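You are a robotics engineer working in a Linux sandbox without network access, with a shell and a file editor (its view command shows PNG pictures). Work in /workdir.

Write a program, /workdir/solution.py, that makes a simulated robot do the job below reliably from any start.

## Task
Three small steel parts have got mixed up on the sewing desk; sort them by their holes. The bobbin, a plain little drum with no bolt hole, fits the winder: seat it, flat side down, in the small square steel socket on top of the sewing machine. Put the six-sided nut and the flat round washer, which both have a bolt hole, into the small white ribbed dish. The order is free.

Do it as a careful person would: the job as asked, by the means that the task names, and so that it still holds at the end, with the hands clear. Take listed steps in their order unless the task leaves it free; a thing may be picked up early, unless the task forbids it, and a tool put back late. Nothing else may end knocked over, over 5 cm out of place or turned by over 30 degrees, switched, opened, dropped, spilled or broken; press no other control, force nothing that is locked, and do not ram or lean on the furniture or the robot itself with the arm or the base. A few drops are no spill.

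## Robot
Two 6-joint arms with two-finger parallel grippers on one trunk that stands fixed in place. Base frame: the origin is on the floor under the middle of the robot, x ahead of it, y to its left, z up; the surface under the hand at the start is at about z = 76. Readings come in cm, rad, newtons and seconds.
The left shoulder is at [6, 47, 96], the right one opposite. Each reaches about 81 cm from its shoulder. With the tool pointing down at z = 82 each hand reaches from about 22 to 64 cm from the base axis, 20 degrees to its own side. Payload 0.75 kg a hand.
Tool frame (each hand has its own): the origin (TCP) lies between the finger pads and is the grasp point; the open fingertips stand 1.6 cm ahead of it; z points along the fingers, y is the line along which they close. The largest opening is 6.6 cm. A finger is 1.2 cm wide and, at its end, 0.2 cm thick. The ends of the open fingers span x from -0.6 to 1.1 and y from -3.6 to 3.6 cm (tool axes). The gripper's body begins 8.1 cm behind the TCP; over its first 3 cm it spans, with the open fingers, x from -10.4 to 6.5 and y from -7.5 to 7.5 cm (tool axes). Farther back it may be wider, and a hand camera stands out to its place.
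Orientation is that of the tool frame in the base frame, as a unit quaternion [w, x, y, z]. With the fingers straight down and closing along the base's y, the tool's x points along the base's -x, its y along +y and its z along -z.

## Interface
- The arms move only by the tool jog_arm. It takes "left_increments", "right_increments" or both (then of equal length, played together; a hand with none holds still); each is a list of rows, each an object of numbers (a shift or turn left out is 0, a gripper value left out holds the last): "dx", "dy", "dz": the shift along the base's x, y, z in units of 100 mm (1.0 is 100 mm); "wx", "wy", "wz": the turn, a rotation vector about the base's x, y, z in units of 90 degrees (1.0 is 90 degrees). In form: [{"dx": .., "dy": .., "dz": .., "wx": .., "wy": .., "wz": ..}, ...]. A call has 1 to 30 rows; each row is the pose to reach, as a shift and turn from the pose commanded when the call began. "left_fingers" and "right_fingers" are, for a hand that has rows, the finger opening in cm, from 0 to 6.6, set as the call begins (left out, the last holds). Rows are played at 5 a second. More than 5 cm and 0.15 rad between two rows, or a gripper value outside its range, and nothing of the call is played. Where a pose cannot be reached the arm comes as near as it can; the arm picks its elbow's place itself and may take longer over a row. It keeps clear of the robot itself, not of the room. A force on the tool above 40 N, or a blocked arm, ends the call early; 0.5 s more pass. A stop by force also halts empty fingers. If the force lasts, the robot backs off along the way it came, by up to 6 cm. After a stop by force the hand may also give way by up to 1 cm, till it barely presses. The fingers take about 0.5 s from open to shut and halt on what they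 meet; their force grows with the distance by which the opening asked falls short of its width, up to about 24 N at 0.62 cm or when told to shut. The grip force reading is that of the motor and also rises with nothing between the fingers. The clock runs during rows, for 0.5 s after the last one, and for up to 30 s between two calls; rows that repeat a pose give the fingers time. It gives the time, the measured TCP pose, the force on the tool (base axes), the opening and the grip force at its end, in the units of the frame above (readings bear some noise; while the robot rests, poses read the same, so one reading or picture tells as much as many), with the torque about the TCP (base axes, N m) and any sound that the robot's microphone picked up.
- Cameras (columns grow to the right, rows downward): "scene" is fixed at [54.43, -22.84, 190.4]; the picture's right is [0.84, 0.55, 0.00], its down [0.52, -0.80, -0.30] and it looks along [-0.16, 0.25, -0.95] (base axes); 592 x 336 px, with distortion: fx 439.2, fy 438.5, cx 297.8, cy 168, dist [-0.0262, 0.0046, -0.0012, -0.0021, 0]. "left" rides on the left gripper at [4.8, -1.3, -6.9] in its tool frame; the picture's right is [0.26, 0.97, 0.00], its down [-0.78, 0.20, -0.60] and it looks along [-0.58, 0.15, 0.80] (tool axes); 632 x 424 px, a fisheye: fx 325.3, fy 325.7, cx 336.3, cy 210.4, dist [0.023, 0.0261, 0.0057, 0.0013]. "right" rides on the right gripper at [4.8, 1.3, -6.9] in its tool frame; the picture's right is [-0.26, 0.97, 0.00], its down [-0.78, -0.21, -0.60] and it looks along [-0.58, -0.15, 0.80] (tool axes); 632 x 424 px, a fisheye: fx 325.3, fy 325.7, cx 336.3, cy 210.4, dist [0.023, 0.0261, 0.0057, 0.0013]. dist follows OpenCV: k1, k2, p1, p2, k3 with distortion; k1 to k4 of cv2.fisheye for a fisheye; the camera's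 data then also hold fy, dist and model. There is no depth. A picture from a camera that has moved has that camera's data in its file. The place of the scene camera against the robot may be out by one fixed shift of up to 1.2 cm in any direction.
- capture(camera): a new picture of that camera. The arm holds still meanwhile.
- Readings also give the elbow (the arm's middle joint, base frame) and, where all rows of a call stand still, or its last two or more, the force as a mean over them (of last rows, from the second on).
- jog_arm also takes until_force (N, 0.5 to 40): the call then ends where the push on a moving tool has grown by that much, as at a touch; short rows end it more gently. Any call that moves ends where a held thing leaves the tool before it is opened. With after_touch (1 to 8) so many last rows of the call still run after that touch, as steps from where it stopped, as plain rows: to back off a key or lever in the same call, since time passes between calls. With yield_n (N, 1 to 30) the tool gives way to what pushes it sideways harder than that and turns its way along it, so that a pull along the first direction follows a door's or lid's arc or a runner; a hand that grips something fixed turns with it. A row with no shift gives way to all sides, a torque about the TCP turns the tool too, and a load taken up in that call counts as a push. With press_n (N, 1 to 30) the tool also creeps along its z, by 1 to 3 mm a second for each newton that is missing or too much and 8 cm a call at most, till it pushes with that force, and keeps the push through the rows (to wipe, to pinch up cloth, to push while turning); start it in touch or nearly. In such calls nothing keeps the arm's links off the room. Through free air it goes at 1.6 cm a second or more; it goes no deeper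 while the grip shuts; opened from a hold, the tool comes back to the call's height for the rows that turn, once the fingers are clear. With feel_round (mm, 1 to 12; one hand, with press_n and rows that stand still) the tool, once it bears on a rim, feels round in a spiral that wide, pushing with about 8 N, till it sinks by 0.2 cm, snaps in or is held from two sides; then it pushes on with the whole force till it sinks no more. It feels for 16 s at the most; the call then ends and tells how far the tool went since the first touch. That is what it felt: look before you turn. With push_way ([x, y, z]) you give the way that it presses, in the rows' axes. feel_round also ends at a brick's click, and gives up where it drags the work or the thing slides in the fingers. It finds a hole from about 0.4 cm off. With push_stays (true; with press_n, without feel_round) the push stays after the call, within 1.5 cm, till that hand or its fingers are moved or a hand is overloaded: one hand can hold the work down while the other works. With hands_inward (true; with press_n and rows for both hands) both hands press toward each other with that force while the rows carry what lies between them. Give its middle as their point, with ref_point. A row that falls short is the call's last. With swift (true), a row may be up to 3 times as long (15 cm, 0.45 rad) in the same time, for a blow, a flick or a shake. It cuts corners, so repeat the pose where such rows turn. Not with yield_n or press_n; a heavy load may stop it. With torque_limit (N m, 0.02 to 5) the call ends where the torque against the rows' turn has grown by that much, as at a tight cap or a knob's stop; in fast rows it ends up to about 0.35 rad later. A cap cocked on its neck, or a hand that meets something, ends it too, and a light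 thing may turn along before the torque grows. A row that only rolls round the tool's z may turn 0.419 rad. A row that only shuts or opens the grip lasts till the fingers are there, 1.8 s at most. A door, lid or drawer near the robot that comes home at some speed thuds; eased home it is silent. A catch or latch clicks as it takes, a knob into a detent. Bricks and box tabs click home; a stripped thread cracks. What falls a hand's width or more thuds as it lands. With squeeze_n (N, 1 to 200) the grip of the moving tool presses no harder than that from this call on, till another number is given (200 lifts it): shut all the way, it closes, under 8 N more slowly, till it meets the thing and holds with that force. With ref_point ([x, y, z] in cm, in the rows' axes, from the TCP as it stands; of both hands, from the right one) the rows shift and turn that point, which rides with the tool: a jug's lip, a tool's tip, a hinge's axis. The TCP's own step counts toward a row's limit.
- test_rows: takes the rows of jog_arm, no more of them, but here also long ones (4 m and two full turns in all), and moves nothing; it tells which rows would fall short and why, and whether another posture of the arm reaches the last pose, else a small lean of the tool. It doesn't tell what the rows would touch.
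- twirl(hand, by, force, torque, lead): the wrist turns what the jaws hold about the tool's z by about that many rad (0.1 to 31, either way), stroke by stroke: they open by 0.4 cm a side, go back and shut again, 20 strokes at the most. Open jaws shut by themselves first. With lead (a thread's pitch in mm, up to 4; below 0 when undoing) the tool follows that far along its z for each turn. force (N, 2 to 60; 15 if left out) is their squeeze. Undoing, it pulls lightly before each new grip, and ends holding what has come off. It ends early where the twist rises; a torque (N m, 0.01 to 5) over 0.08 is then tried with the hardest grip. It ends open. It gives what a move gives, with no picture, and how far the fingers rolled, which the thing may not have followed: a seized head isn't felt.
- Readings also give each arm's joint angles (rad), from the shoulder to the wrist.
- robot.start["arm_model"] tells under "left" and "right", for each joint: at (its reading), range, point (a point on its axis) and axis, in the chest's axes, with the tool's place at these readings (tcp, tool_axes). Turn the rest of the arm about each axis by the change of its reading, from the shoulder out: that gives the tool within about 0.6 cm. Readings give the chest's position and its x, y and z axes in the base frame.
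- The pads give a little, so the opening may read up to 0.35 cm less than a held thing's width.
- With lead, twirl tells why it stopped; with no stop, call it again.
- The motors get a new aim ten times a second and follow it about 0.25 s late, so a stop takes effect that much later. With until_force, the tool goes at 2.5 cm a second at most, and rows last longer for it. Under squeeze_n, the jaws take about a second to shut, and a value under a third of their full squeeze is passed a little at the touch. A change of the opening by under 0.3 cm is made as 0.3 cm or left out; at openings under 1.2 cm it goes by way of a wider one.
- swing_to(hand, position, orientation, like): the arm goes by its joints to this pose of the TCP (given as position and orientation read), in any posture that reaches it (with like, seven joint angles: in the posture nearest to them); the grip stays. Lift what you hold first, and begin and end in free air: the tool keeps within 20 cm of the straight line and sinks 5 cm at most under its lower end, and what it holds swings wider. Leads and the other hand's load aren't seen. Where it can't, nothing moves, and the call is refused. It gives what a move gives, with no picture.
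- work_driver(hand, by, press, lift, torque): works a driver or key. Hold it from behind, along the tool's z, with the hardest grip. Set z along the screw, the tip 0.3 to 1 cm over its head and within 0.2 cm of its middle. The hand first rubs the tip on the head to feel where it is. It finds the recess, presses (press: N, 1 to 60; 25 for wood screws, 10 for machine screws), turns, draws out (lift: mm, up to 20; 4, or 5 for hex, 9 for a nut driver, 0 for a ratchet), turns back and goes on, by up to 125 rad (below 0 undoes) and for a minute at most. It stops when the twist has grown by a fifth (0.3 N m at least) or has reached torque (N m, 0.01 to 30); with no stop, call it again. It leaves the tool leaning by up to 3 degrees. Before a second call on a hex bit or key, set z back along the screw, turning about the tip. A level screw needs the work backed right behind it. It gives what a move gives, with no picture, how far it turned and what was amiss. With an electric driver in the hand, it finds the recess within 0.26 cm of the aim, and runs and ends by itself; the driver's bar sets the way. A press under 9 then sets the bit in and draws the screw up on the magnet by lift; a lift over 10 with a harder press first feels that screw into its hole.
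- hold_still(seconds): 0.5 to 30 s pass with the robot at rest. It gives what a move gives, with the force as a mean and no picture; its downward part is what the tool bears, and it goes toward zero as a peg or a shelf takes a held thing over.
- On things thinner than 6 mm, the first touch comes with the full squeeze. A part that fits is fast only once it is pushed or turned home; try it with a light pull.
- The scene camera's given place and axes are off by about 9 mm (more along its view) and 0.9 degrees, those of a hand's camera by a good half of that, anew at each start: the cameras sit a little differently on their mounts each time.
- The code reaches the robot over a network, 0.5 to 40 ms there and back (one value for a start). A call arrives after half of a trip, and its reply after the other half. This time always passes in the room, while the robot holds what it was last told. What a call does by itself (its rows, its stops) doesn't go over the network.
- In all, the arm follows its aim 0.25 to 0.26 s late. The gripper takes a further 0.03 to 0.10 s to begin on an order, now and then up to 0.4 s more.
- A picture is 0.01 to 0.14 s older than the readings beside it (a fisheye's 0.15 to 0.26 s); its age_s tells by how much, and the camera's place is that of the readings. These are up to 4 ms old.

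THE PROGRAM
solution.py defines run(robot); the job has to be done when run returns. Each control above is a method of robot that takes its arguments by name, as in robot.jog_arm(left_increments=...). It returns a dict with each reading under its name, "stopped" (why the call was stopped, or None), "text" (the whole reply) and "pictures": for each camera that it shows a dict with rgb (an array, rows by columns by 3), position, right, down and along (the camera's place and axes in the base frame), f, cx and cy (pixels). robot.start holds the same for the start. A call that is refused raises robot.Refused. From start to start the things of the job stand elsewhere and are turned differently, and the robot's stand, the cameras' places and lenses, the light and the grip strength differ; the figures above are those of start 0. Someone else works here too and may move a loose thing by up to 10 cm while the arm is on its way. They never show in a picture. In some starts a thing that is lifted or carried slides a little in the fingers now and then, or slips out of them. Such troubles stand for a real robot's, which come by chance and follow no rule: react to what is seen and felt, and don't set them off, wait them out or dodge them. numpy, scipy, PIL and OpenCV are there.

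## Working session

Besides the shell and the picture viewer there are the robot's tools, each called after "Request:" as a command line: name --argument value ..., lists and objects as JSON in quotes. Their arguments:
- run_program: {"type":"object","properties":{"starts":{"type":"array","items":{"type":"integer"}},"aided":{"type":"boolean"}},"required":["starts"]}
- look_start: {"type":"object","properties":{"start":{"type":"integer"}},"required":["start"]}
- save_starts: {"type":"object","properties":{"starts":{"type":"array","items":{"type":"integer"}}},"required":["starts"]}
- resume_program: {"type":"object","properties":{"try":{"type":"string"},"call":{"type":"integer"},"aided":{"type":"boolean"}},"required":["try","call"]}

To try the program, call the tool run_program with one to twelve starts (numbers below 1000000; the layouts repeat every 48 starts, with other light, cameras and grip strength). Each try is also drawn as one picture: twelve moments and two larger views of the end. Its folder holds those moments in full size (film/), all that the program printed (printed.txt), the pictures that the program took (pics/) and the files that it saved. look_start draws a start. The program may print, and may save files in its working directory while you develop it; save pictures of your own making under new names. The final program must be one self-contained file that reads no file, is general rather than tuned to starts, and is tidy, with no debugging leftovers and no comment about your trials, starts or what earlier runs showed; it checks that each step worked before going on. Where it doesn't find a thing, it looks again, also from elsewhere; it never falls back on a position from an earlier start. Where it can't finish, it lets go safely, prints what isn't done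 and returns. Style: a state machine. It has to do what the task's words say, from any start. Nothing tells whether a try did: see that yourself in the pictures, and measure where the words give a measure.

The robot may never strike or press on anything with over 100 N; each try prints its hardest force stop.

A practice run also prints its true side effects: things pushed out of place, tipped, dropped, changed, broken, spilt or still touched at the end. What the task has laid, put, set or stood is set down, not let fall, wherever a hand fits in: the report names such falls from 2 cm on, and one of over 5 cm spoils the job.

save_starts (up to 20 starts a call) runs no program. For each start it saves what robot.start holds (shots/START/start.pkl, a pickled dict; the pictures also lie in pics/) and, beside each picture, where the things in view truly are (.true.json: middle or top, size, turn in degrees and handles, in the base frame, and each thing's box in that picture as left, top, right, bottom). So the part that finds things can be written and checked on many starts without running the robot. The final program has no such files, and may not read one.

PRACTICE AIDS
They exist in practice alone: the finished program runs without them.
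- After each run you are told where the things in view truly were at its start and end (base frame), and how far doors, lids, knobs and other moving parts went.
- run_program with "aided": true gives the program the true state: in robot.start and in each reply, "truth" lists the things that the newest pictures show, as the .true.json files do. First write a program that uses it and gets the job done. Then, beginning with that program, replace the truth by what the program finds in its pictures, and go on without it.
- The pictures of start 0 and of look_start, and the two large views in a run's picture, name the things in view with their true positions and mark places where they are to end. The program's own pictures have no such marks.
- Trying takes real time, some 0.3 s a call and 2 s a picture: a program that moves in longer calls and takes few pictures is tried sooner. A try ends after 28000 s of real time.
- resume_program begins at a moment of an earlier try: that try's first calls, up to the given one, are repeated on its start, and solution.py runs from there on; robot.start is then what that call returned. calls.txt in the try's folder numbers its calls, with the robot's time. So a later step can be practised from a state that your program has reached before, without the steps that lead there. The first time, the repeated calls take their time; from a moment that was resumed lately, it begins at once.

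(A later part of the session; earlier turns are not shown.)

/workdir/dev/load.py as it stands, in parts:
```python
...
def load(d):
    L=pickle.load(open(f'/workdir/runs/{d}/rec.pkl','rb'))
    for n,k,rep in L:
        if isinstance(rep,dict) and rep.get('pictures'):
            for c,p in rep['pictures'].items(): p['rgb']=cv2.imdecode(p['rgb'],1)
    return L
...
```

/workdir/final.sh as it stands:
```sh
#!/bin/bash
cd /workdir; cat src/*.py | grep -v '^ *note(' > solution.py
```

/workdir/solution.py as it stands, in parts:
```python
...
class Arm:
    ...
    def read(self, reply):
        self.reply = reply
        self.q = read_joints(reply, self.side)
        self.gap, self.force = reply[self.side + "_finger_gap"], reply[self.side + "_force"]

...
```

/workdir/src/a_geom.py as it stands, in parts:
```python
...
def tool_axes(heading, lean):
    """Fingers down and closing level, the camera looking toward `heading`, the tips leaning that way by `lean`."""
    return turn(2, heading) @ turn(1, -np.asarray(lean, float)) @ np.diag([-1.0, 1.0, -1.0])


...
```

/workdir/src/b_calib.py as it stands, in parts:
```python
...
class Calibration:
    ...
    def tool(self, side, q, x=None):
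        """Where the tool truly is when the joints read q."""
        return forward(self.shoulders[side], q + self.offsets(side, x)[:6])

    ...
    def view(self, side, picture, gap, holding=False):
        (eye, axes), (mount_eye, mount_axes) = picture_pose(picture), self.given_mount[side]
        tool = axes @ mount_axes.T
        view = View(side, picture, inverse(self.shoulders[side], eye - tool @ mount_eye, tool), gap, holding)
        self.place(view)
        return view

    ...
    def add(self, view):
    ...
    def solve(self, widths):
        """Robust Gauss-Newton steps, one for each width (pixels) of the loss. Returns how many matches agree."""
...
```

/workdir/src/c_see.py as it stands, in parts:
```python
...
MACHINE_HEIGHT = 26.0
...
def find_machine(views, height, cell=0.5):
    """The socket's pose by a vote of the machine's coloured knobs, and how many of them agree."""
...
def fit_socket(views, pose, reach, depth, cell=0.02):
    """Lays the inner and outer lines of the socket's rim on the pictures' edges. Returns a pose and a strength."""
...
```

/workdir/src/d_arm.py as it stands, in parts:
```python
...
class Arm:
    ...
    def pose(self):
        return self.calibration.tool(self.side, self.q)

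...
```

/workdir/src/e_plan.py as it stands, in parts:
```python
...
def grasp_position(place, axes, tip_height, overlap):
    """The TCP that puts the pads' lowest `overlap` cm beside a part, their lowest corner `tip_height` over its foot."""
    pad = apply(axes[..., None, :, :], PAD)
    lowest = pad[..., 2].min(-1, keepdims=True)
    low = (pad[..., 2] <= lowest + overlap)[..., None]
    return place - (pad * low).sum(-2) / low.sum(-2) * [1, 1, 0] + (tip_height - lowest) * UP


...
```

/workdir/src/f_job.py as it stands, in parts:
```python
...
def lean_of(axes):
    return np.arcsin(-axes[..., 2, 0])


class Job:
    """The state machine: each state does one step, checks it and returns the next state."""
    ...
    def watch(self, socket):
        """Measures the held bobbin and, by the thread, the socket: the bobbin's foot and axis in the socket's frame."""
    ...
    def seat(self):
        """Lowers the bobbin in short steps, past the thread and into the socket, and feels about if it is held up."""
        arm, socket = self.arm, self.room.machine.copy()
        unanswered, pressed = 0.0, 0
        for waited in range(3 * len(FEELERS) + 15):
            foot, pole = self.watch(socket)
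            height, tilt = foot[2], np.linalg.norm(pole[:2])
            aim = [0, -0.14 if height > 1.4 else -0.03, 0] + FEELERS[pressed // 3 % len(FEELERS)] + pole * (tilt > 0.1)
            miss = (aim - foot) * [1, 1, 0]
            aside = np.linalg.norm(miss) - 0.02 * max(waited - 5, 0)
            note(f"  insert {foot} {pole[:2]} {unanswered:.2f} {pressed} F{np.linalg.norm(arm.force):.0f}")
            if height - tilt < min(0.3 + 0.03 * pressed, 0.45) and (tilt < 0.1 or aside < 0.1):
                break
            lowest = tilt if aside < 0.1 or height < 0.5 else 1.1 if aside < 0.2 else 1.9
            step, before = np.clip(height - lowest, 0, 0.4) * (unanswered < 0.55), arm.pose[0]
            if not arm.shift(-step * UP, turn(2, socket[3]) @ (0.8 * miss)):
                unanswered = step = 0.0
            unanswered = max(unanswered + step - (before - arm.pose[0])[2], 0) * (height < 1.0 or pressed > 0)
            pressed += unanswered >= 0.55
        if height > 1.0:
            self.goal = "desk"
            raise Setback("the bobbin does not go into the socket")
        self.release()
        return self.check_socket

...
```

```bash
cd /workdir; python3 - <<'E'
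p='src/f_job.py';s=open(p).read()
old='''            if height - tilt < min(0.3 + 0.03 * pressed, 0.45) and (tilt < 0.1 or aside < 0.1):
'''
new='''            if height < 0.05 or height - tilt < min(0.3 + 0.03 * pressed, 0.45) and (tilt < 0.1 or aside < 0.1):
'''
assert s.count(old)==1;open(p,'w').write(s.replace(old,new))
E
./final.sh; awk 'length>120' solution.py; diff solution.py final_023.py; python3 -c "import solution; print('ok')"; cp solution.py final_025.py; python3 -c "print([(s,s%48) for s in (2016,2069,2122,2175,2228,2281,2330,2387,2442,2493,2547,2599)])"
```

```text
1253c1253
<             if height < 0.05 or height - tilt < min(0.3 + 0.03 * pressed, 0.45) and (tilt < 0.1 or aside < 0.1):
---
>             if height - tilt < min(0.3 + 0.03 * pressed, 0.45) and (tilt < 0.1 or aside < 0.1):
ok
[(2016, 0), (2069, 5), (2122, 10), (2175, 15), (2228, 20), (2281, 25), (2330, 26), (2387, 35), (2442, 42), (2493, 45), (2547, 3), (2599, 7)]
```

Request:
run_program --starts '[2016,2069,2122,2175,2228,2281,2330,2387,2442,2493,2547,2599]'

```text
start 2016: the program ran to its end; ended at 513 s after 238 calls; force stops 0; side effects: none; picture: runs/025_start2016/film.png
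truly, at the start (base frame, cm): bobbin middle [35.4, 12.0, 76.6], turned -113.0 degrees; bobbin winder seat top [52.2, 8.0, 102.0], turned -90.0 degrees; hex nut middle [35.1, 3.8, 76.4], turned -91.0 degrees; ramekin middle [48.8, -13.0, 78.3], turned 109.0 degrees; flat washer middle [44.1, -2.0, 76.1], turned 94.0 degrees; sewing machine run button middle [48.8, 33.0, 93.0], slid to -0.0 (shut 0.0, open 0.3); thread spool middle [38.0, 50.0, 78.2], turned -90.0 degrees; flat battery middle [38.0, -34.0, 76.7], turned -90.0 degrees; flat battery middle [38.0, -30.0, 76.7], turned -82.0 degrees; battery charger middle [52.0, -45.0, 77.7], turned -90.0 degrees
truly, at the end (base frame, cm): bobbin middle [52.3, 7.8, 103.0], turned -170.0 degrees; bobbin winder seat top [52.2, 8.0, 102.0], turned -90.0 degrees; hex nut middle [50.1, -14.5, 77.2], turned -160.0 degrees; ramekin middle [48.8, -13.0, 78.3], turned 109.0 degrees; flat washer middle [49.0, -12.2, 76.9], turned 102.0 degrees; sewing machine run button middle [48.9, 33.0, 93.0], slid to -0.0 (shut 0.0, open 0.3); thread spool middle [38.0, 50.0, 78.2], turned -90.0 degrees; flat battery middle [38.0, -34.0, 76.7], turned -90.0 degrees; flat battery middle [38.0, -30.0, 76.7], turned -82.0 degrees
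truly, parts that move: sewing machine run button slides from 0 (shut) to 3 (open) mm: -0 at the start, -0 to -0 on the way, -0 at the end; sewing machine stitch dial turns from 0 (shut) to 180 (open) degrees: 0 at the start, 0 to 0 on the way, 0 at the end; sewing machine winder lever slides from 0 (shut) to 12 (open) mm: 0 at the start, 0 to 0 on the way, 0 at the end; sewing machine handwheel turns from 0 (shut) to 360 (open) degrees: 0 at the start, 0 to 0 on the way, -0 at the end; sewing machine power switch slides from 0 (shut) to 12 (open) mm: -0 at the start, -0 to -0 on the way, -0 at the end
Not done: the bobbin is not in the socket.

start 2069: the program ran to its end; ended at 311 s after 144 calls; force stops 0; side effects: none; picture: runs/025_start2069/film.png
truly, at the start (base frame, cm): bobbin middle [22.1, 3.2, 76.6], turned -56.0 degrees; bobbin winder seat top [47.2, 8.0, 102.0], turned -90.0 degrees; hex nut middle [26.0, -2.8, 76.4], turned -18.0 degrees; ramekin middle [47.3, -11.6, 78.3], turned 29.0 degrees; flat washer middle [25.5, -13.1, 76.1], turned 163.0 degrees; sewing machine run button middle [43.8, 33.0, 93.0], slid to -0.0 (shut 0.0, open 0.3); sewing machine winder lever middle [50.9, 4.5, 102.7], slid to 0.0 (shut 0.0, open 1.2); sewing machine handwheel middle [49.0, 0.8, 96.0], turned to 0.0 degrees (shut 0.0, open 360.0); thread spool middle [33.0, 50.0, 78.2], turned -90.0 degrees; sewing machine stitch dial middle [42.0, 7.5, 92.0], turned to 0.0 degrees (shut 0.0, open 180.0); sewing machine middle [49.0, 20.0, 91.5], turned -90.0 degrees
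truly, at the end (base frame, cm): bobbin middle [47.2, 8.0, 102.6], turned -11.0 degrees; bobbin winder seat top [47.2, 8.0, 102.0], turned -90.0 degrees; hex nut middle [47.9, -12.3, 77.4], turned -59.0 degrees; ramekin middle [47.3, -11.6, 78.3], turned 29.0 degrees; flat washer middle [47.0, -10.5, 76.9], turned 76.0 degrees; sewing machine run button middle [43.9, 33.0, 93.0], slid to -0.0 (shut 0.0, open 0.3); thread spool middle [33.0, 50.0, 78.2], turned -90.0 degrees; flat battery middle [33.0, -34.0, 76.7], turned -90.0 degrees; battery charger middle [47.0, -45.0, 77.7], turned -90.0 degrees; flat battery middle [33.0, -30.0, 76.7], turned -82.0 degrees
truly, parts that move: sewing machine run button slides from 0 (shut) to 3 (open) mm: -0 at the start, -0 to -0 on the way, -0 at the end; sewing machine winder lever slides from 0 (shut) to 12 (open) mm: 0 at the start, 0 to 0 on the way, 0 at the end; sewing machine handwheel turns from 0 (shut) to 360 (open) degrees: 0 at the start, 0 to 0 on the way, 0 at the end; sewing machine stitch dial turns from 0 (shut) to 180 (open) degrees: 0 at the start, 0 to 0 on the way, 0 at the end; sewing machine power switch slides from 0 (shut) to 12 (open) mm: -0 at the start, -0 to -0 on the way, -0 at the end

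start 2122: the program ran to its end; ended at 317 s after 145 calls; force stops 0; side effects: none; picture: runs/025_start2122/film.png
truly, at the start (base frame, cm): bobbin middle [30.6, 15.1, 76.6], turned 77.0 degrees; bobbin winder seat top [52.2, 8.0, 102.0], turned -90.0 degrees; hex nut middle [35.1, -1.9, 76.4], turned 139.0 degrees; ramekin middle [51.1, -10.8, 78.3], turned -59.0 degrees; flat washer middle [42.6, -0.4, 76.1], turned -12.0 degrees; thread spool middle [38.0, 50.0, 78.2], turned -90.0 degrees; flat battery middle [38.0, -34.0, 76.7], turned -90.0 degrees; flat battery middle [38.0, -30.0, 76.7], turned -82.0 degrees; battery charger middle [52.0, -45.0, 77.7], turned -90.0 degrees
truly, at the end (base frame, cm): bobbin middle [52.3, 8.1, 102.6], turned 81.0 degrees; bobbin winder seat top [52.2, 8.0, 102.0], turned -90.0 degrees; hex nut middle [53.0, -11.0, 77.4], turned 147.0 degrees; ramekin middle [51.1, -10.8, 78.3], turned -59.0 degrees; flat washer middle [51.2, -10.1, 76.9], turned -12.0 degrees; sewing machine run button middle [48.8, 33.0, 93.0], slid to -0.0 (shut 0.0, open 0.3); thread spool middle [38.0, 50.0, 78.2], turned -90.0 degrees; flat battery middle [38.0, -34.0, 76.7], turned -90.0 degrees; flat battery middle [38.0, -30.0, 76.7], turned -82.0 degrees
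truly, parts that move: sewing machine stitch dial turns from 0 (shut) to 180 (open) degrees: 0 at the start, 0 to 0 on the way, 0 at the end; sewing machine run button slides from 0 (shut) to 3 (open) mm: -0 at the start, -0 to -0 on the way, -0 at the end; sewing machine winder lever slides from 0 (shut) to 12 (open) mm: 0 at the start, 0 to 0 on the way, 0 at the end; sewing machine handwheel turns from 0 (shut) to 360 (open) degrees: 0 at the start, 0 to 0 on the way, 0 at the end; sewing machine power switch slides from 0 (shut) to 12 (open) mm: -0 at the start, -0 to -0 on the way, -0 at the end

start 2175: the program ran to its end; ended at 317 s after 145 calls; force stops 0; side effects: none; picture: runs/025_start2175/film.png
truly, at the start (base frame, cm): bobbin middle [40.5, 11.3, 76.6], turned 73.0 degrees; bobbin winder seat top [57.2, 8.0, 102.0], turned -90.0 degrees; hex nut middle [45.4, 8.2, 76.4], turned 71.0 degrees; ramekin middle [45.4, -12.8, 78.3], turned 113.0 degrees; flat washer middle [52.3, -22.2, 76.1], turned -94.0 degrees; thread spool middle [43.0, 50.0, 78.2], turned -90.0 degrees; flat battery middle [43.0, -34.0, 76.7], turned -90.0 degrees; flat battery middle [43.0, -30.0, 76.7], turned -82.0 degrees
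truly, at the end (base frame, cm): bobbin middle [57.3, 7.8, 102.6], turned 88.0 degrees; bobbin winder seat top [57.2, 8.0, 102.0], turned -90.0 degrees; hex nut middle [46.4, -13.7, 77.2], turned 23.0 degrees; ramekin middle [45.4, -12.8, 78.3], turned 113.0 degrees; flat washer middle [44.3, -12.3, 76.9], turned -104.0 degrees; sewing machine run button middle [53.9, 33.0, 93.0], slid to -0.0 (shut 0.0, open 0.3); thread spool middle [43.0, 50.0, 78.2], turned -90.0 degrees; flat battery middle [43.0, -34.0, 76.7], turned -90.0 degrees
truly, parts that move: sewing machine run button slides from 0 (shut) to 3 (open) mm: -0 at the start, -0 to -0 on the way, -0 at the end; sewing machine stitch dial turns from 0 (shut) to 180 (open) degrees: 0 at the start, 0 to 0 on the way, 0 at the end; sewing machine winder lever slides from 0 (shut) to 12 (open) mm: 0 at the start, 0 to 0 on the way, 0 at the end; sewing machine handwheel turns from 0 (shut) to 360 (open) degrees: 0 at the start, 0 to 0 on the way, -0 at the end; sewing machine power switch slides from 0 (shut) to 12 (open) mm: -0 at the start, -0 to -0 on the way, -0 at the end

start 2228: the program ran to its end; ended at 287 s after 135 calls; force stops 0; side effects: none; picture: runs/025_start2228/film.png
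truly, at the start (base frame, cm): bobbin middle [23.6, 3.8, 76.6], turned 152.0 degrees; bobbin winder seat top [47.2, 8.0, 102.0], turned -90.0 degrees; hex nut middle [30.1, -17.2, 76.4], turned -9.0 degrees; ramekin middle [47.1, -18.9, 78.3], turned 63.0 degrees; flat washer middle [37.7, -7.1, 76.1], turned -155.0 degrees; sewing machine run button middle [43.9, 33.0, 93.0], slid to -0.0 (shut 0.0, open 0.3); sewing machine winder lever middle [50.9, 4.5, 102.7], slid to 0.0 (shut 0.0, open 1.2); sewing machine handwheel middle [49.0, 0.8, 96.0], turned to 0.0 degrees (shut 0.0, open 360.0); thread spool middle [33.0, 50.0, 78.2], turned -90.0 degrees; sewing machine stitch dial middle [42.0, 7.5, 92.0], turned to 0.0 degrees (shut 0.0, open 180.0); sewing machine middle [49.0, 20.0, 91.5], turned -90.0 degrees
truly, at the end (base frame, cm): bobbin middle [47.1, 7.8, 102.6], turned -148.0 degrees; bobbin winder seat top [47.2, 8.0, 102.0], turned -90.0 degrees; hex nut middle [47.8, -20.6, 77.2], turned 60.0 degrees; ramekin middle [47.1, -18.9, 78.3], turned 63.0 degrees; flat washer middle [47.3, -17.9, 76.9], turned -166.0 degrees; sewing machine run button middle [43.9, 33.0, 93.0], slid to -0.0 (shut 0.0, open 0.3); thread spool middle [33.0, 50.0, 78.2], turned -90.0 degrees; flat battery middle [33.0, -34.0, 76.7], turned -90.0 degrees; battery charger middle [47.0, -45.0, 77.7], turned -90.0 degrees; flat battery middle [33.0, -30.0, 76.7], turned -82.0 degrees; sewing machine middle [49.0, 20.0, 91.5], turned -90.0 degrees
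truly, parts that move: sewing machine run button slides from 0 (shut) to 3 (open) mm: -0 at the start, -0 to -0 on the way, -0 at the end; sewing machine winder lever slides from 0 (shut) to 12 (open) mm: 0 at the start, 0 to 0 on the way, 0 at the end; sewing machine handwheel turns from 0 (shut) to 360 (open) degrees: 0 at the start, 0 to 0 on the way, 0 at the end; sewing machine stitch dial turns from 0 (shut) to 180 (open) degrees: 0 at the start, 0 to 0 on the way, 0 at the end; sewing machine power switch slides from 0 (shut) to 12 (open) mm: -0 at the start, -0 to -0 on the way, -0 at the end

start 2281: the program ran to its end; ended at 557 s after 268 calls; force stops 0; side effects: none; picture: runs/025_start2281/film.png
truly, at the start (base frame, cm): bobbin middle [38.2, 22.3, 76.6], turned -113.0 degrees; bobbin winder seat top [57.2, 13.0, 102.0], turned -90.0 degrees; hex nut middle [36.9, 13.4, 76.4], turned -1.0 degrees; ramekin middle [55.1, -8.7, 78.3], turned 8.0 degrees; flat washer middle [43.9, -5.9, 76.1], turned 8.0 degrees; sewing machine stitch dial middle [52.0, 12.5, 92.0], turned to 0.0 degrees (shut 0.0, open 180.0); sewing machine winder lever middle [60.9, 9.5, 102.7], slid to 0.0 (shut 0.0, open 1.2); sewing machine handwheel middle [59.0, 5.8, 96.0], turned to 0.0 degrees (shut 0.0, open 360.0); sewing machine run button middle [53.8, 38.0, 93.0], slid to -0.0 (shut 0.0, open 0.3); sewing machine middle [59.0, 25.0, 91.5], turned -90.0 degrees; flat battery middle [43.0, -29.0, 76.7], turned -90.0 degrees
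truly, at the end (base frame, cm): bobbin middle [58.2, 13.6, 103.7], turned -174.0 degrees; bobbin winder seat top [57.2, 13.0, 102.0], turned -90.0 degrees; hex nut middle [53.3, -9.8, 77.2], turned -20.0 degrees; ramekin middle [54.5, -8.8, 78.3], turned 8.0 degrees; flat washer middle [55.8, -7.4, 76.9], turned -1.0 degrees; sewing machine run button middle [53.8, 38.0, 93.0], slid to -0.0 (shut 0.0, open 0.3); thread spool middle [43.0, 55.0, 78.2], turned -90.0 degrees
truly, parts that move: sewing machine stitch dial turns from 0 (shut) to 180 (open) degrees: 0 at the start, 0 to 0 on the way, 0 at the end; sewing machine winder lever slides from 0 (shut) to 12 (open) mm: 0 at the start, 0 to 0 on the way, 0 at the end; sewing machine handwheel turns from 0 (shut) to 360 (open) degrees: 0 at the start, 0 to 0 on the way, 0 at the end; sewing machine run button slides from 0 (shut) to 3 (open) mm: -0 at the start, -0 to -0 on the way, -0 at the end; sewing machine power switch slides from 0 (shut) to 12 (open) mm: -0 at the start, -0 to -0 on the way, -0 at the end
Not done: the bobbin is not in the socket.

start 2330: the program ran to its end; ended at 317 s after 153 calls; force stops 0; side effects: none; picture: runs/025_start2330/film.png
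truly, at the start (base frame, cm): bobbin middle [34.5, -5.5, 76.6], turned -117.0 degrees; bobbin winder seat top [47.2, 8.0, 102.0], turned -90.0 degrees; hex nut middle [37.4, -12.0, 76.4], turned -147.0 degrees; ramekin middle [45.3, -18.1, 78.3], turned -86.0 degrees; flat washer middle [24.5, -16.6, 76.1], turned 164.0 degrees; sewing machine run button middle [43.8, 33.0, 93.0], slid to -0.0 (shut 0.0, open 0.3); sewing machine winder lever middle [50.9, 4.5, 102.7], slid to 0.0 (shut 0.0, open 1.2); sewing machine handwheel middle [49.0, 0.8, 96.0], turned to 0.0 degrees (shut 0.0, open 360.0); thread spool middle [33.0, 50.0, 78.2], turned -90.0 degrees; sewing machine stitch dial middle [42.0, 7.5, 92.0], turned to 0.0 degrees (shut 0.0, open 180.0); sewing machine middle [49.0, 20.0, 91.5], turned -90.0 degrees
truly, at the end (base frame, cm): bobbin middle [47.2, 8.0, 102.6], turned -147.0 degrees; bobbin winder seat top [47.2, 8.0, 102.0], turned -90.0 degrees; hex nut middle [44.4, -18.3, 77.3], turned -153.0 degrees; ramekin middle [45.3, -18.1, 78.3], turned -86.0 degrees; flat washer middle [46.4, -18.2, 76.9], turned 156.0 degrees; sewing machine run button middle [43.8, 33.0, 93.0], slid to -0.0 (shut 0.0, open 0.3); thread spool middle [33.0, 50.0, 78.2], turned -90.0 degrees; flat battery middle [33.0, -34.0, 76.7], turned -90.0 degrees; battery charger middle [47.0, -45.0, 77.7], turned -90.0 degrees; flat battery middle [33.0, -30.0, 76.7], turned -82.0 degrees; sewing machine middle [49.0, 20.0, 91.5], turned -90.0 degrees
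truly, parts that move: sewing machine run button slides from 0 (shut) to 3 (open) mm: -0 at the start, -0 to -0 on the way, -0 at the end; sewing machine winder lever slides from 0 (shut) to 12 (open) mm: 0 at the start, 0 to 0 on the way, 0 at the end; sewing machine handwheel turns from 0 (shut) to 360 (open) degrees: 0 at the start, 0 to 0 on the way, 0 at the end; sewing machine stitch dial turns from 0 (shut) to 180 (open) degrees: 0 at the start, 0 to 0 on the way, 0 at the end; sewing machine power switch slides from 0 (shut) to 12 (open) mm: -0 at the start, -0 to -0 on the way, -0 at the end; table lamp switch slides from 0 (shut) to 2 (open) mm: -0 at the start, -0 to -0 on the way, -0 at the end

start 2387: the program ran to its end; ended at 302 s after 136 calls; force stops 0; side effects: none; picture: runs/025_start2387/film.png
truly, at the start (base frame, cm): bobbin middle [39.9, -0.4, 76.6], turned 3.0 degrees; bobbin winder seat top [52.2, 13.0, 102.0], turned -90.0 degrees; hex nut middle [32.4, -9.7, 76.4], turned 161.0 degrees; ramekin middle [51.9, -15.7, 78.3], turned -159.0 degrees; flat washer middle [27.6, -1.0, 76.1], turned -6.0 degrees; sewing machine run button middle [48.8, 38.0, 93.0], slid to -0.0 (shut 0.0, open 0.3); thread spool middle [38.0, 55.0, 78.2], turned -90.0 degrees; sewing machine middle [54.0, 25.0, 91.5], turned -90.0 degrees; flat battery middle [38.0, -29.0, 76.7], turned -90.0 degrees
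truly, at the end (base frame, cm): bobbin middle [52.2, 12.9, 102.6], turned -47.0 degrees; bobbin winder seat top [52.2, 13.0, 102.0], turned -90.0 degrees; hex nut middle [51.6, -16.4, 77.3], turned -179.0 degrees; ramekin middle [51.9, -15.7, 78.3], turned -159.0 degrees; flat washer middle [52.3, -14.4, 76.9], turned -79.0 degrees; sewing machine run button middle [48.9, 38.0, 93.0], slid to -0.0 (shut 0.0, open 0.3); thread spool middle [38.0, 55.0, 78.2], turned -90.0 degrees; sewing machine middle [54.0, 25.0, 91.5], turned -90.0 degrees; flat battery middle [38.0, -29.0, 76.7], turned -90.0 degrees
truly, parts that move: sewing machine run button slides from 0 (shut) to 3 (open) mm: -0 at the start, -0 to -0 on the way, -0 at the end; sewing machine stitch dial turns from 0 (shut) to 180 (open) degrees: 0 at the start, 0 to 0 on the way, 0 at the end; sewing machine winder lever slides from 0 (shut) to 12 (open) mm: 0 at the start, 0 to 0 on the way, 0 at the end; sewing machine handwheel turns from 0 (shut) to 360 (open) degrees: 0 at the start, 0 to 0 on the way, -0 at the end; sewing machine power switch slides from 0 (shut) to 12 (open) mm: -0 at the start, -0 to -0 on the way, -0 at the end

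start 2442: the program ran to its end; ended at 352 s after 156 calls; force stops 0; side effects: none; picture: runs/025_start2442/film.png
truly, at the start (base frame, cm): bobbin middle [47.7, 12.1, 76.6], turned -115.0 degrees; bobbin winder seat top [57.2, 8.0, 102.0], turned -90.0 degrees; hex nut middle [33.1, 1.3, 76.4], turned -2.0 degrees; ramekin middle [57.6, -11.7, 78.3], turned -169.0 degrees; flat washer middle [42.9, -13.5, 76.1], turned -108.0 degrees; sewing machine run button middle [53.8, 33.0, 93.0], slid to -0.0 (shut 0.0, open 0.3); thread spool middle [43.0, 50.0, 78.2], turned -90.0 degrees; flat battery middle [43.0, -34.0, 76.7], turned -90.0 degrees; flat battery middle [43.0, -30.0, 76.7], turned -82.0 degrees
truly, at the end (base frame, cm): bobbin middle [57.2, 8.0, 102.6], turned 129.0 degrees; bobbin winder seat top [57.2, 8.0, 102.0], turned -90.0 degrees; hex nut middle [56.5, -12.2, 77.2], turned -63.0 degrees; ramekin middle [57.1, -11.7, 78.3], turned -167.0 degrees; flat washer middle [58.7, -10.1, 76.9], turned -114.0 degrees; sewing machine run button middle [53.9, 33.0, 93.0], slid to -0.0 (shut 0.0, open 0.3); thread spool middle [43.0, 50.0, 78.2], turned -90.0 degrees; flat battery middle [43.0, -34.0, 76.7], turned -90.0 degrees
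truly, parts that move: sewing machine run button slides from 0 (shut) to 3 (open) mm: -0 at the start, -0 to -0 on the way, -0 at the end; sewing machine stitch dial turns from 0 (shut) to 180 (open) degrees: 0 at the start, 0 to 0 on the way, 0 at the end; sewing machine winder lever slides from 0 (shut) to 12 (open) mm: 0 at the start, 0 to 0 on the way, 0 at the end; sewing machine handwheel turns from 0 (shut) to 360 (open) degrees: 0 at the start, 0 to 0 on the way, -0 at the end; sewing machine power switch slides from 0 (shut) to 12 (open) mm: -0 at the start, -0 to -0 on the way, -0 at the end

start 2493: the program ran to its end; ended at 316 s after 137 calls; force stops 0; side effects: none; picture: runs/025_start2493/film.png
truly, at the start (base frame, cm): bobbin middle [29.6, 4.4, 76.6], turned 113.0 degrees; bobbin winder seat top [52.2, 8.0, 102.0], turned -90.0 degrees; hex nut middle [38.0, -10.0, 76.4], turned 43.0 degrees; ramekin middle [51.8, -10.4, 78.3], turned 62.0 degrees; flat washer middle [32.9, -25.4, 76.1], turned 132.0 degrees; sewing machine run button middle [48.9, 33.0, 93.0], slid to -0.0 (shut 0.0, open 0.3); thread spool middle [38.0, 50.0, 78.2], turned -90.0 degrees; sewing machine winder lever middle [55.9, 4.5, 102.7], slid to 0.0 (shut 0.0, open 1.2); sewing machine handwheel middle [54.0, 0.8, 96.0], turned to 0.0 degrees (shut 0.0, open 360.0); sewing machine stitch dial middle [47.0, 7.5, 92.0], turned to 0.0 degrees (shut 0.0, open 180.0)
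truly, at the end (base frame, cm): bobbin middle [52.1, 8.0, 102.6], turned 164.0 degrees; bobbin winder seat top [52.2, 8.0, 102.0], turned -90.0 degrees; hex nut middle [51.3, -10.6, 77.2], turned 48.0 degrees; ramekin middle [52.2, -10.6, 78.3], turned 68.0 degrees; flat washer middle [54.2, -9.6, 76.9], turned 135.0 degrees; sewing machine run button middle [48.9, 33.0, 93.0], slid to -0.0 (shut 0.0, open 0.3); flat battery middle [38.0, -34.0, 76.7], turned -90.0 degrees; flat battery middle [38.0, -30.0, 76.7], turned -82.0 degrees
truly, parts that move: sewing machine run button slides from 0 (shut) to 3 (open) mm: -0 at the start, -0 to -0 on the way, -0 at the end; sewing machine winder lever slides from 0 (shut) to 12 (open) mm: 0 at the start, 0 to 0 on the way, 0 at the end; sewing machine handwheel turns from 0 (shut) to 360 (open) degrees: 0 at the start, 0 to 0 on the way, -0 at the end; sewing machine stitch dial turns from 0 (shut) to 180 (open) degrees: 0 at the start, 0 to 0 on the way, 0 at the end; sewing machine power switch slides from 0 (shut) to 12 (open) mm: -0 at the start, -0 to -0 on the way, -0 at the end

start 2547: the program ran to its end; ended at 529 s after 246 calls; force stops 0; side effects: none; picture: runs/025_start2547/film.png
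truly, at the start (base frame, cm): bobbin middle [25.4, 2.2, 76.6], turned 143.0 degrees; bobbin winder seat top [47.2, 13.0, 102.0], turned -90.0 degrees; hex nut middle [32.4, -13.8, 76.4], turned 33.0 degrees; ramekin middle [44.7, -5.9, 78.3], turned -103.0 degrees; flat washer middle [33.7, -9.6, 76.1], turned 42.0 degrees; sewing machine run button middle [43.8, 38.0, 93.0], slid to -0.0 (shut 0.0, open 0.3); thread spool middle [33.0, 55.0, 78.2], turned -90.0 degrees; sewing machine middle [49.0, 25.0, 91.5], turned -90.0 degrees; battery charger middle [47.0, -40.0, 77.7], turned -90.0 degrees; flat battery middle [33.0, -29.0, 76.7], turned -90.0 degrees; sewing machine stitch dial middle [42.0, 12.5, 92.0], turned to 0.0 degrees (shut 0.0, open 180.0); blunt pencil middle [35.5, -66.5, 76.4], turned -86.0 degrees; sewing machine winder lever middle [50.9, 9.5, 102.7], slid to 0.0 (shut 0.0, open 1.2); flat battery middle [33.0, -25.0, 76.7], turned -82.0 degrees
truly, at the end (base frame, cm): bobbin middle [47.5, 13.0, 103.0], turned -179.0 degrees; bobbin winder seat top [47.2, 13.0, 102.0], turned -90.0 degrees; hex nut middle [46.6, -6.7, 77.2], turned 98.0 degrees; ramekin middle [44.7, -5.9, 78.3], turned -103.0 degrees; flat washer middle [44.9, -4.7, 76.9], turned 19.0 degrees; sewing machine run button middle [43.8, 38.0, 93.0], slid to -0.0 (shut 0.0, open 0.3); thread spool middle [33.0, 55.0, 78.2], turned -90.0 degrees; sewing machine middle [49.0, 25.0, 91.5], turned -90.0 degrees; battery charger middle [47.0, -40.0, 77.7], turned -90.0 degrees; flat battery middle [33.0, -29.0, 76.7], turned -90.0 degrees; sewing machine stitch dial middle [41.9, 12.5, 92.0], turned to 0.0 degrees (shut 0.0, open 180.0); blunt pencil middle [35.5, -66.5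, 76.4], turned -86.0 degrees; sewing machine winder lever middle [50.8, 9.5, 102.7], slid to 0.0 (shut 0.0, open 1.2)
truly, parts that move: sewing machine run button slides from 0 (shut) to 3 (open) mm: -0 at the start, -0 to -0 on the way, -0 at the end; sewing machine stitch dial turns from 0 (shut) to 180 (open) degrees: 0 at the start, 0 to 0 on the way, 0 at the end; sewing machine winder lever slides from 0 (shut) to 12 (open) mm: 0 at the start, 0 to 0 on the way, 0 at the end; sewing machine handwheel turns from 0 (shut) to 360 (open) degrees: 0 at the start, 0 to 0 on the way, -0 at the end; sewing machine power switch slides from 0 (shut) to 12 (open) mm: -0 at the start, -0 to -0 on the way, -0 at the end
Not done: the bobbin is not in the socket.

start 2599: the program ran to its end; ended at 339 s after 154 calls; force stops 0; side effects: none; picture: runs/025_start2599/film.png
truly, at the start (base frame, cm): bobbin middle [42.5, -5.1, 76.6], turned 155.0 degrees; bobbin winder seat top [52.2, 8.0, 102.0], turned -90.0 degrees; hex nut middle [26.9, -5.7, 76.4], turned -4.0 degrees; ramekin middle [50.5, -9.1, 78.3], turned -77.0 degrees; flat washer middle [36.2, -24.4, 76.1], turned 133.0 degrees; thread spool middle [38.0, 50.0, 78.2], turned -90.0 degrees; sewing machine winder lever middle [55.9, 4.5, 102.7], slid to 0.0 (shut 0.0, open 1.2); sewing machine handwheel middle [54.0, 0.8, 96.0], turned to 0.0 degrees (shut 0.0, open 360.0); sewing machine stitch dial middle [47.0, 7.5, 92.0], turned to 0.0 degrees (shut 0.0, open 180.0)
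truly, at the end (base frame, cm): bobbin middle [52.2, 7.8, 102.6], turned 106.0 degrees; bobbin winder seat top [52.2, 8.0, 102.0], turned -90.0 degrees; hex nut middle [51.4, -9.3, 77.3], turned 135.0 degrees; ramekin middle [49.8, -9.3, 78.3], turned -77.0 degrees; flat washer middle [49.6, -8.3, 76.9], turned 117.0 degrees; sewing machine run button middle [48.9, 33.0, 93.0], slid to -0.0 (shut 0.0, open 0.3); flat battery middle [38.0, -34.0, 76.7], turned -90.0 degrees; flat battery middle [38.0, -30.0, 76.7], turned -82.0 degrees
truly, parts that move: sewing machine winder lever slides from 0 (shut) to 12 (open) mm: 0 at the start, 0 to 0 on the way, 0 at the end; sewing machine handwheel turns from 0 (shut) to 360 (open) degrees: 0 at the start, 0 to 0 on the way, 0 at the end; sewing machine stitch dial turns from 0 (shut) to 180 (open) degrees: 0 at the start, 0 to 0 on the way, 0 at the end; sewing machine run button slides from 0 (shut) to 3 (open) mm: -0 at the start, -0 to -0 on the way, -0 at the end; sewing machine power switch slides from 0 (shut) to 12 (open) mm: -0 at the start, -0 to -0 on the way, -0 at the end; table lamp switch slides from 0 (shut) to 2 (open) mm: -0 at the start, -0 to -0 on the way, -0 at the end
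```

```bash
cd /workdir/dev; cat > strip.py <<'E'
import cv2,glob,sys,numpy as np,json
run,lo=sys.argv[1],int(sys.argv[2]);hi=int(sys.argv[3]) if len(sys.argv)>3 else 999;out=sys.argv[4] if len(sys.argv)>4 else 'm0'
tiles=[]
for f in sorted(glob.glob(f'/workdir/runs/{run}/pics/*.png')):
    n=int(f.split('/')[-1][:3])
    if lo<=n<=hi:
        im=cv2.imread(f);t=im[70:250,215:455].copy();cv2.putText(t,str(n),(3,16),0,0.55,(0,255,255),2);tiles.append(t)
while len(tiles)%7: tiles.append(tiles[0]*0)
cv2.imwrite(f'/workdir/pics/{out}.png',np.vstack([np.hstack(tiles[i:i+7]) for i in range(0,len(tiles),7)]))
E
for s in 2016 2281 2547; do ls ../runs/025_start$s/pics | grep left.png | cut -c1-3 | tail -n +10 | tr '\n' ' '; echo; done
```

```text
109 113 115 118 121 123 136 138 140 142 144 146 148 150 152 154 157 165 167 171 173 175 177 180 182 184 188 190 192 194 196 199 201 203 241 243 245 247 249 252 254 256 
108 112 114 117 121 124 127 129 133 135 148 150 152 154 156 158 160 162 164 166 168 170 172 175 177 179 181 183 185 187 189 197 199 203 205 207 210 212 214 216 220 222 224 226 228 231 233 235 274 276 278 280 282 284 287 289 
105 108 110 113 116 118 130 132 134 136 138 140 142 144 146 149 151 153 155 157 159 161 169 172 174 178 180 182 184 187 189 192 195 197 199 201 204 206 208 250 253 255 257 259 261 263 266 
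```

```bash
cd /workdir/dev; python3 strip.py 025_start2016 136 171 m0; python3 strip.py 025_start2281 148 203 m1; python3 strip.py 025_start2547 130 174 m2; echo done
```

```text
done
```

View /workdir/pics/m0.png

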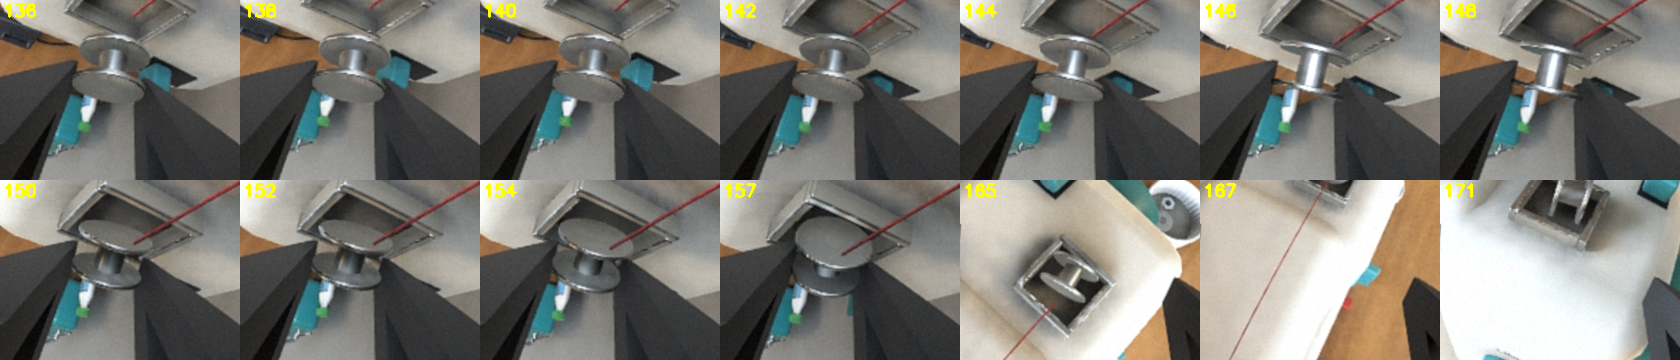

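View /workdir/pics/m1.png

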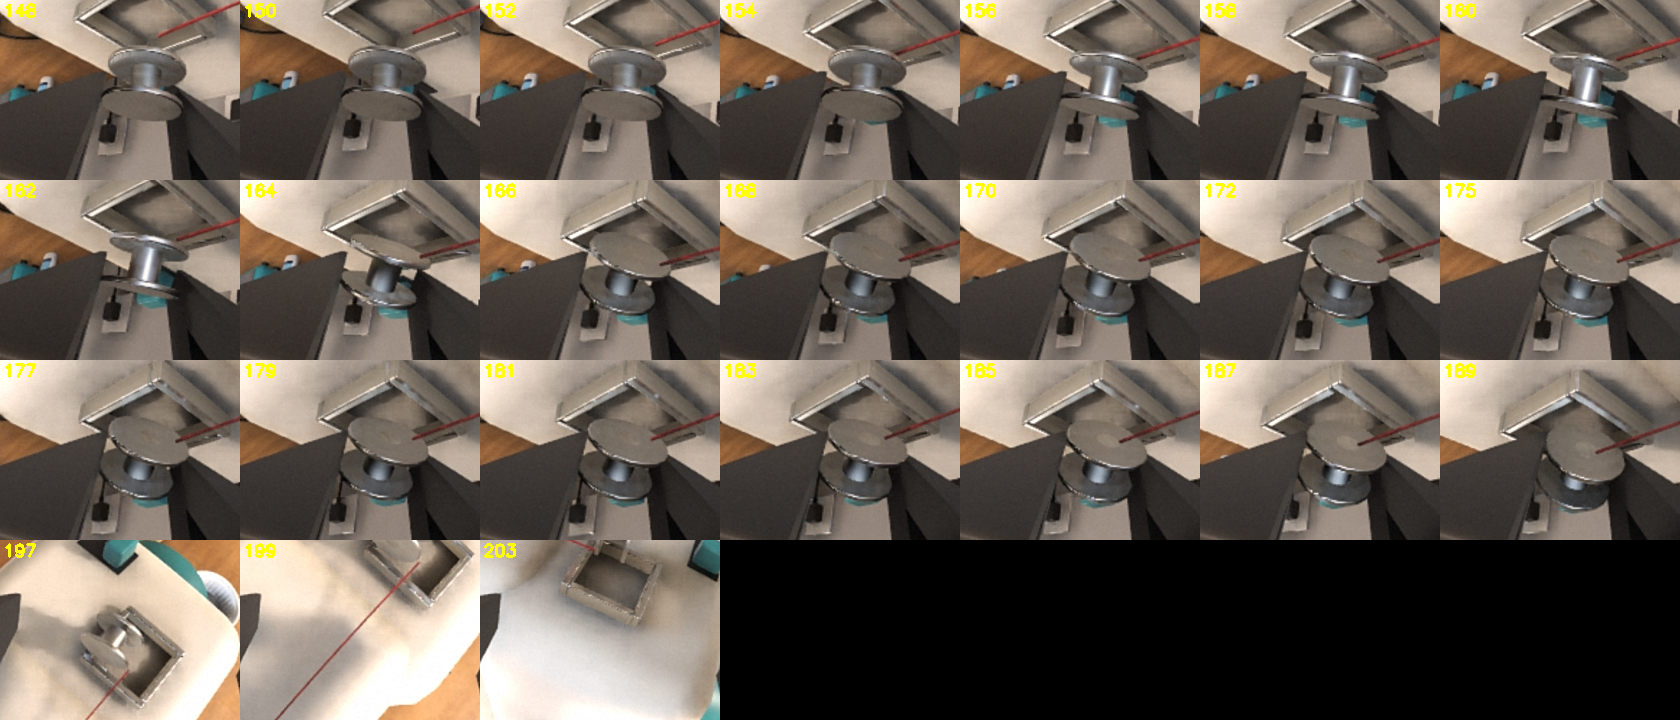

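View /workdir/pics/m2.png

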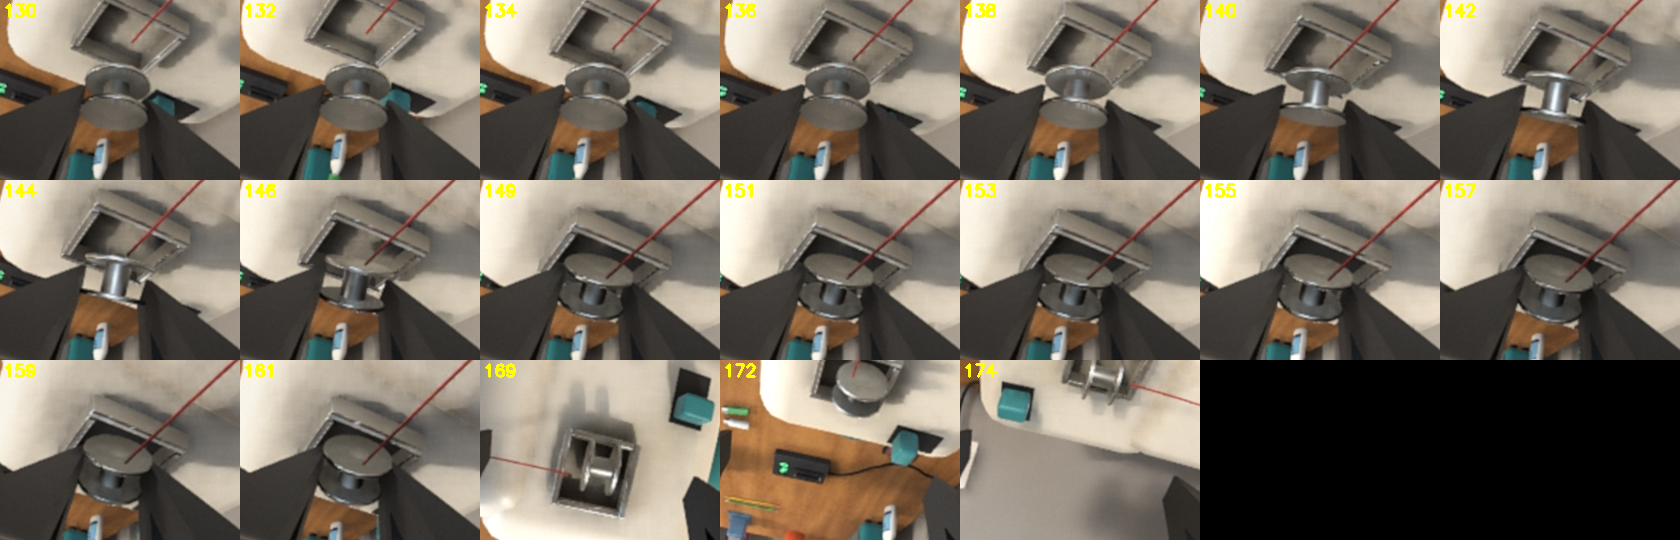

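Request:
save_starts --starts '[2016,2281,2547]'

```text
shots/2016: start.pkl, pics/000_scene.true.json, pics/000_right.true.json, pics/000_left.true.json
shots/2281: start.pkl, pics/000_scene.true.json, pics/000_right.true.json, pics/000_left.true.json
shots/2547: start.pkl, pics/000_scene.true.json, pics/000_right.true.json, pics/000_left.true.json
```

```bash
cd /workdir/dev; cat > rp.py <<'E'
import sys,glob,json,pickle,cv2,numpy as np
np.set_printoptions(precision=2,suppress=True,linewidth=200)
src=''.join(open(f).read() for f in sorted(glob.glob('/workdir/src/*.py')))
def note(t,**k):
    if t and 0: print(t)
exec(src)
CASES={2016:('025',(109,113,115),136,157,35),2281:('025',(108,112,114),148,189,45),2547:('025',(105,108,110),130,161,-30)}
def prepare(s):
    run,insp,lo,hi,lean=CASES[s];D=f'/workdir/runs/{run}_start{s}/pics/'
    def pic(n):
        j=json.load(open(f'{D}{n}.json'));j['rgb']=cv2.imread(f'{D}{n}.png')[...,::-1];return j
    class R: start=pickle.load(open(f'/workdir/shots/{s}/start.pkl','rb'))
    job=Job(R);cal=job.calibration;names=sorted(f[len(D):-4] for f in glob.glob(D+'*.png'))[3:]
    try: cal.x,p=pickle.load(open(f'/tmp/rp{s}.pkl','rb'))
    except OSError:
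        for n in names[:16]: cal.add(cal.view(n[4:],pic(n),6.6))
        cal.solve(np.r_[np.geomspace(30,0.7,16),[0.7]*3]);m,_=find_machine(cal.views,cal.desk+MACHINE_HEIGHT)
        vs=[cal.view('left',pic(f'{n}_left'),6.6) for n in insp];p,_=fit_socket(vs,m,1.0,.1);p,_=fit_socket(vs,p,.3,.1)
        pickle.dump((cal.x,p),open(f'/tmp/rp{s}.pkl','wb'))
    V=[]
    for n in names:
        if lo<=int(n[:3])<=hi: v=cal.view('left',pic(n),1.9);v.k=int(n[:3]);V.append(v)
    job.part='bobbin';job.arm=job.arms['left'];job.arm.gap=1.9;job.room.machine=p
    job.lean=lean_of(cal.tool('left',V[0].q)[1]);a=tool_axes(0,job.lean);job.held=-grasp_position(np.zeros(3),a,.4,.8)@a
    return job,V
if __name__=='__main__':
  for s in CASES:
    job,V=prepare(s);socket=job.room.machine.copy();arm=job.arm;print(s,socket,'lean %.0f heading %.0f'%(np.degrees(job.lean),np.degrees(np.arctan2(*(-job.calibration.tool('left',V[0].q)[1][1::-1,0])))))
    for v in V[:12]:
        arm.q=v.q;arm.look=lambda v=v:v;foot,pole=job.watch(socket)[:2]
        print(' ',v.k,'foot',foot,'pole',pole[:2],'tcp',arm.pose[0]-job.room.machine[:3],'sock',socket[:3]-job.room.machine[:3],'held',job.held)
E
python3 rp.py
```

```text
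2016 [ 52.5    8.18 102.39   0.  ] lean 40 heading -70
  136 foot [-0.04  0.01  2.21] pole [-0. -0.] tcp [-0.09  0.25  4.47] sock [ 0.14 -0.01  0.1 ] held [1.17 0.09 1.84]
  138 foot [ 0.16 -0.23  2.28] pole [-0.01  0.01] tcp [0.11 0.05 4.52] sock [ 0.11 -0.02  0.09] held [1.16 0.04 1.84]
  140 foot [ 0.06 -0.33  2.2 ] pole [-0.01  0.01] tcp [ 0.02 -0.04  4.43] sock [ 0.12 -0.01  0.08] held [1.16 0.04 1.84]
  142 foot [-0.05 -0.22  1.5 ] pole [-0.    0.01] tcp [-0.1   0.06  3.72] sock [0.13 0.01 0.06] held [1.17 0.09 1.84]
  144 foot [-0.   -0.27  1.41] pole [ 0.02 -0.06] tcp [-0.06  0.01  3.63] sock [0.13 0.01 0.06] held [1.17 0.09 1.84]
  146 foot [ 0.07 -0.38  1.11] pole [ 0.11 -0.31] tcp [-0.06 -0.11  3.3 ] sock [0.13 0.01 0.06] held [1.14 0.15 1.82]
  148 foot [ 0.01 -0.4   1.1 ] pole [ 0.11 -0.31] tcp [-0.07 -0.12  3.28] sock [0.13 0.01 0.06] held [1.13 0.1  1.82]
  150 foot [ 0.04 -0.59  0.95] pole [ 0.13 -0.38] tcp [-0.15 -0.18  2.76] sock [0.13 0.01 0.06] held [0.76 0.14 1.65]
  152 foot [-0.15 -0.68  0.93] pole [ 0.13 -0.38] tcp [-0.15 -0.18  2.76] sock [0.13 0.01 0.06] held [ 0.76 -0.06  1.67]
  154 foot [-0.08 -0.49  0.55] pole [-0.02 -0.02] tcp [-0.09 -0.14  2.64] sock [0.13 0.01 0.07] held [ 1.   -0.02  1.79]
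  157 foot [ 0.01 -0.13  0.09] pole [ 0.11 -0.35] tcp [0.   0.07 2.46] sock [0.13 0.01 0.07] held [1.28 0.01 1.92]
2281 [ 57.52  13.8  102.15   0.  ] lean 40 heading -60
  148 foot [0.17 0.36 2.03] pole [0. 0.] tcp [-0.22  0.23  4.34] sock [-0.12 -0.31  0.19] held [1.14 0.14 1.81]
  150 foot [ 0.15 -0.18  1.96] pole [-0.    0.02] tcp [-0.21 -0.26  4.26] sock [-0.13 -0.32  0.19] held [1.13 0.1  1.82]
  152 foot [ 0.07 -0.22  1.64] pole [0.   0.02] tcp [-0.32 -0.3   3.91] sock [-0.17 -0.33  0.16] held [1.13 0.1  1.82]
  154 foot [ 0.02 -0.17  1.42] pole [0.   0.02] tcp [-0.38 -0.25  3.69] sock [-0.13 -0.3   0.15] held [1.14 0.14 1.81]
  156 foot [ 0.07 -0.29  1.29] pole [ 0.07 -0.1 ] tcp [-0.35 -0.37  3.52] sock [-0.14 -0.3   0.15] held [1.1  0.16 1.79]
  158 foot [-0.18 -0.39  1.04] pole [ 0.2  -0.33] tcp [-0.35 -0.38  3.51] sock [-0.14 -0.3   0.15] held [ 1.3  -0.11  1.94]
  160 foot [ 0.2  -0.4   1.21] pole [ 0.13 -0.21] tcp [-0.24 -0.46  3.44] sock [-0.14 -0.3   0.15] held [1.09 0.16 1.8 ]
  162 foot [ 0.18 -0.45  1.21] pole [ 0.17 -0.27] tcp [-0.25 -0.47  3.38] sock [-0.14 -0.3   0.15] held [1.04 0.12 1.78]
  164 foot [ 0.28 -0.54  1.01] pole [ 0.23 -0.39] tcp [-0.33 -0.58  2.93] sock [-0.14 -0.3   0.15] held [0.81 0.29 1.64]
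  166 foot [ 0.43 -0.38  1.05] pole [ 0.2  -0.35] tcp [-0.41 -0.54  2.78] sock [-0.14 -0.3   0.15] held [0.66 0.53 1.5 ]
  168 foot [ 0.33 -0.24  1.29] pole [ 0.2  -0.36] tcp [-0.52 -0.42  2.97] sock [-0.14 -0.3   0.15] held [0.62 0.55 1.48]
  170 foot [ 0.3  -0.18  1.31] pole [ 0.2  -0.38] tcp [-0.56 -0.37  3.  ] sock [-0.14 -0.3   0.15] held [0.62 0.55 1.48]
2547 [ 46.96  13.16 102.28   0.  ] lean 30 heading -75
  130 foot [-0.01 -0.09  2.36] pole [0. 0.] tcp [-0.23  0.12  4.49] sock [-0.05  0.05 -0.07] held [0.94 0.13 2.  ]
  132 foot [ 0.28 -0.21  2.47] pole [-0.01  0.01] tcp [ 0.07 -0.    4.62] sock [-0.02  0.04 -0.05] held [0.94 0.13 2.  ]
  134 foot [ 0.02 -0.28  1.95] pole [0.   0.01] tcp [-0.22 -0.07  4.06] sock [-0.06  0.05 -0.09] held [0.94 0.13 2.  ]
  136 foot [-0.08 -0.21  1.64] pole [0.01 0.  ] tcp [-0.29  0.01  3.76] sock [-0.04  0.06 -0.08] held [0.94 0.13 2.  ]
  138 foot [-0.05 -0.26  1.41] pole [ 0.02 -0.07] tcp [-0.26  0.01  3.47] sock [-0.03  0.11 -0.15] held [0.94 0.13 2.  ]
  140 foot [ 0.04 -0.38  1.31] pole [ 0.05 -0.2 ] tcp [-0.19 -0.09  3.32] sock [-0.03  0.11 -0.15] held [0.9  0.15 1.98]
  142 foot [ 0.21 -0.26  1.04] pole [ 0.11 -0.46] tcp [-0.19 -0.08  3.13] sock [-0.03  0.11 -0.15] held [0.99 0.33 2.  ]
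  144 foot [ 0.09 -0.37  1.02] pole [ 0.11 -0.46] tcp [-0.15 -0.08  3.03] sock [-0.03  0.11 -0.15] held [0.9  0.15 1.98]
  146 foot [ 0.22 -0.46  0.78] pole [ 0.11 -0.45] tcp [-0.13 -0.11  2.63] sock [-0.03  0.11 -0.15] held [0.74 0.24 1.88]
  149 foot [ 0.   -0.54  0.41] pole [-0.  0.] tcp [-0.16 -0.11  2.25] sock [-0.03  0.1  -0.13] held [0.69 0.05 1.88]
  151 foot [ 0.08 -0.47  0.38] pole [-0.01 -0.  ] tcp [-0.21 -0.11  2.25] sock [-0.05  0.08 -0.12] held [0.72 0.14 1.88]
  153 foot [-0.05 -0.5   0.4 ] pole [-0.01 -0.01] tcp [-0.25 -0.08  2.25] sock [-0.05  0.1  -0.13] held [0.69 0.05 1.88]
```

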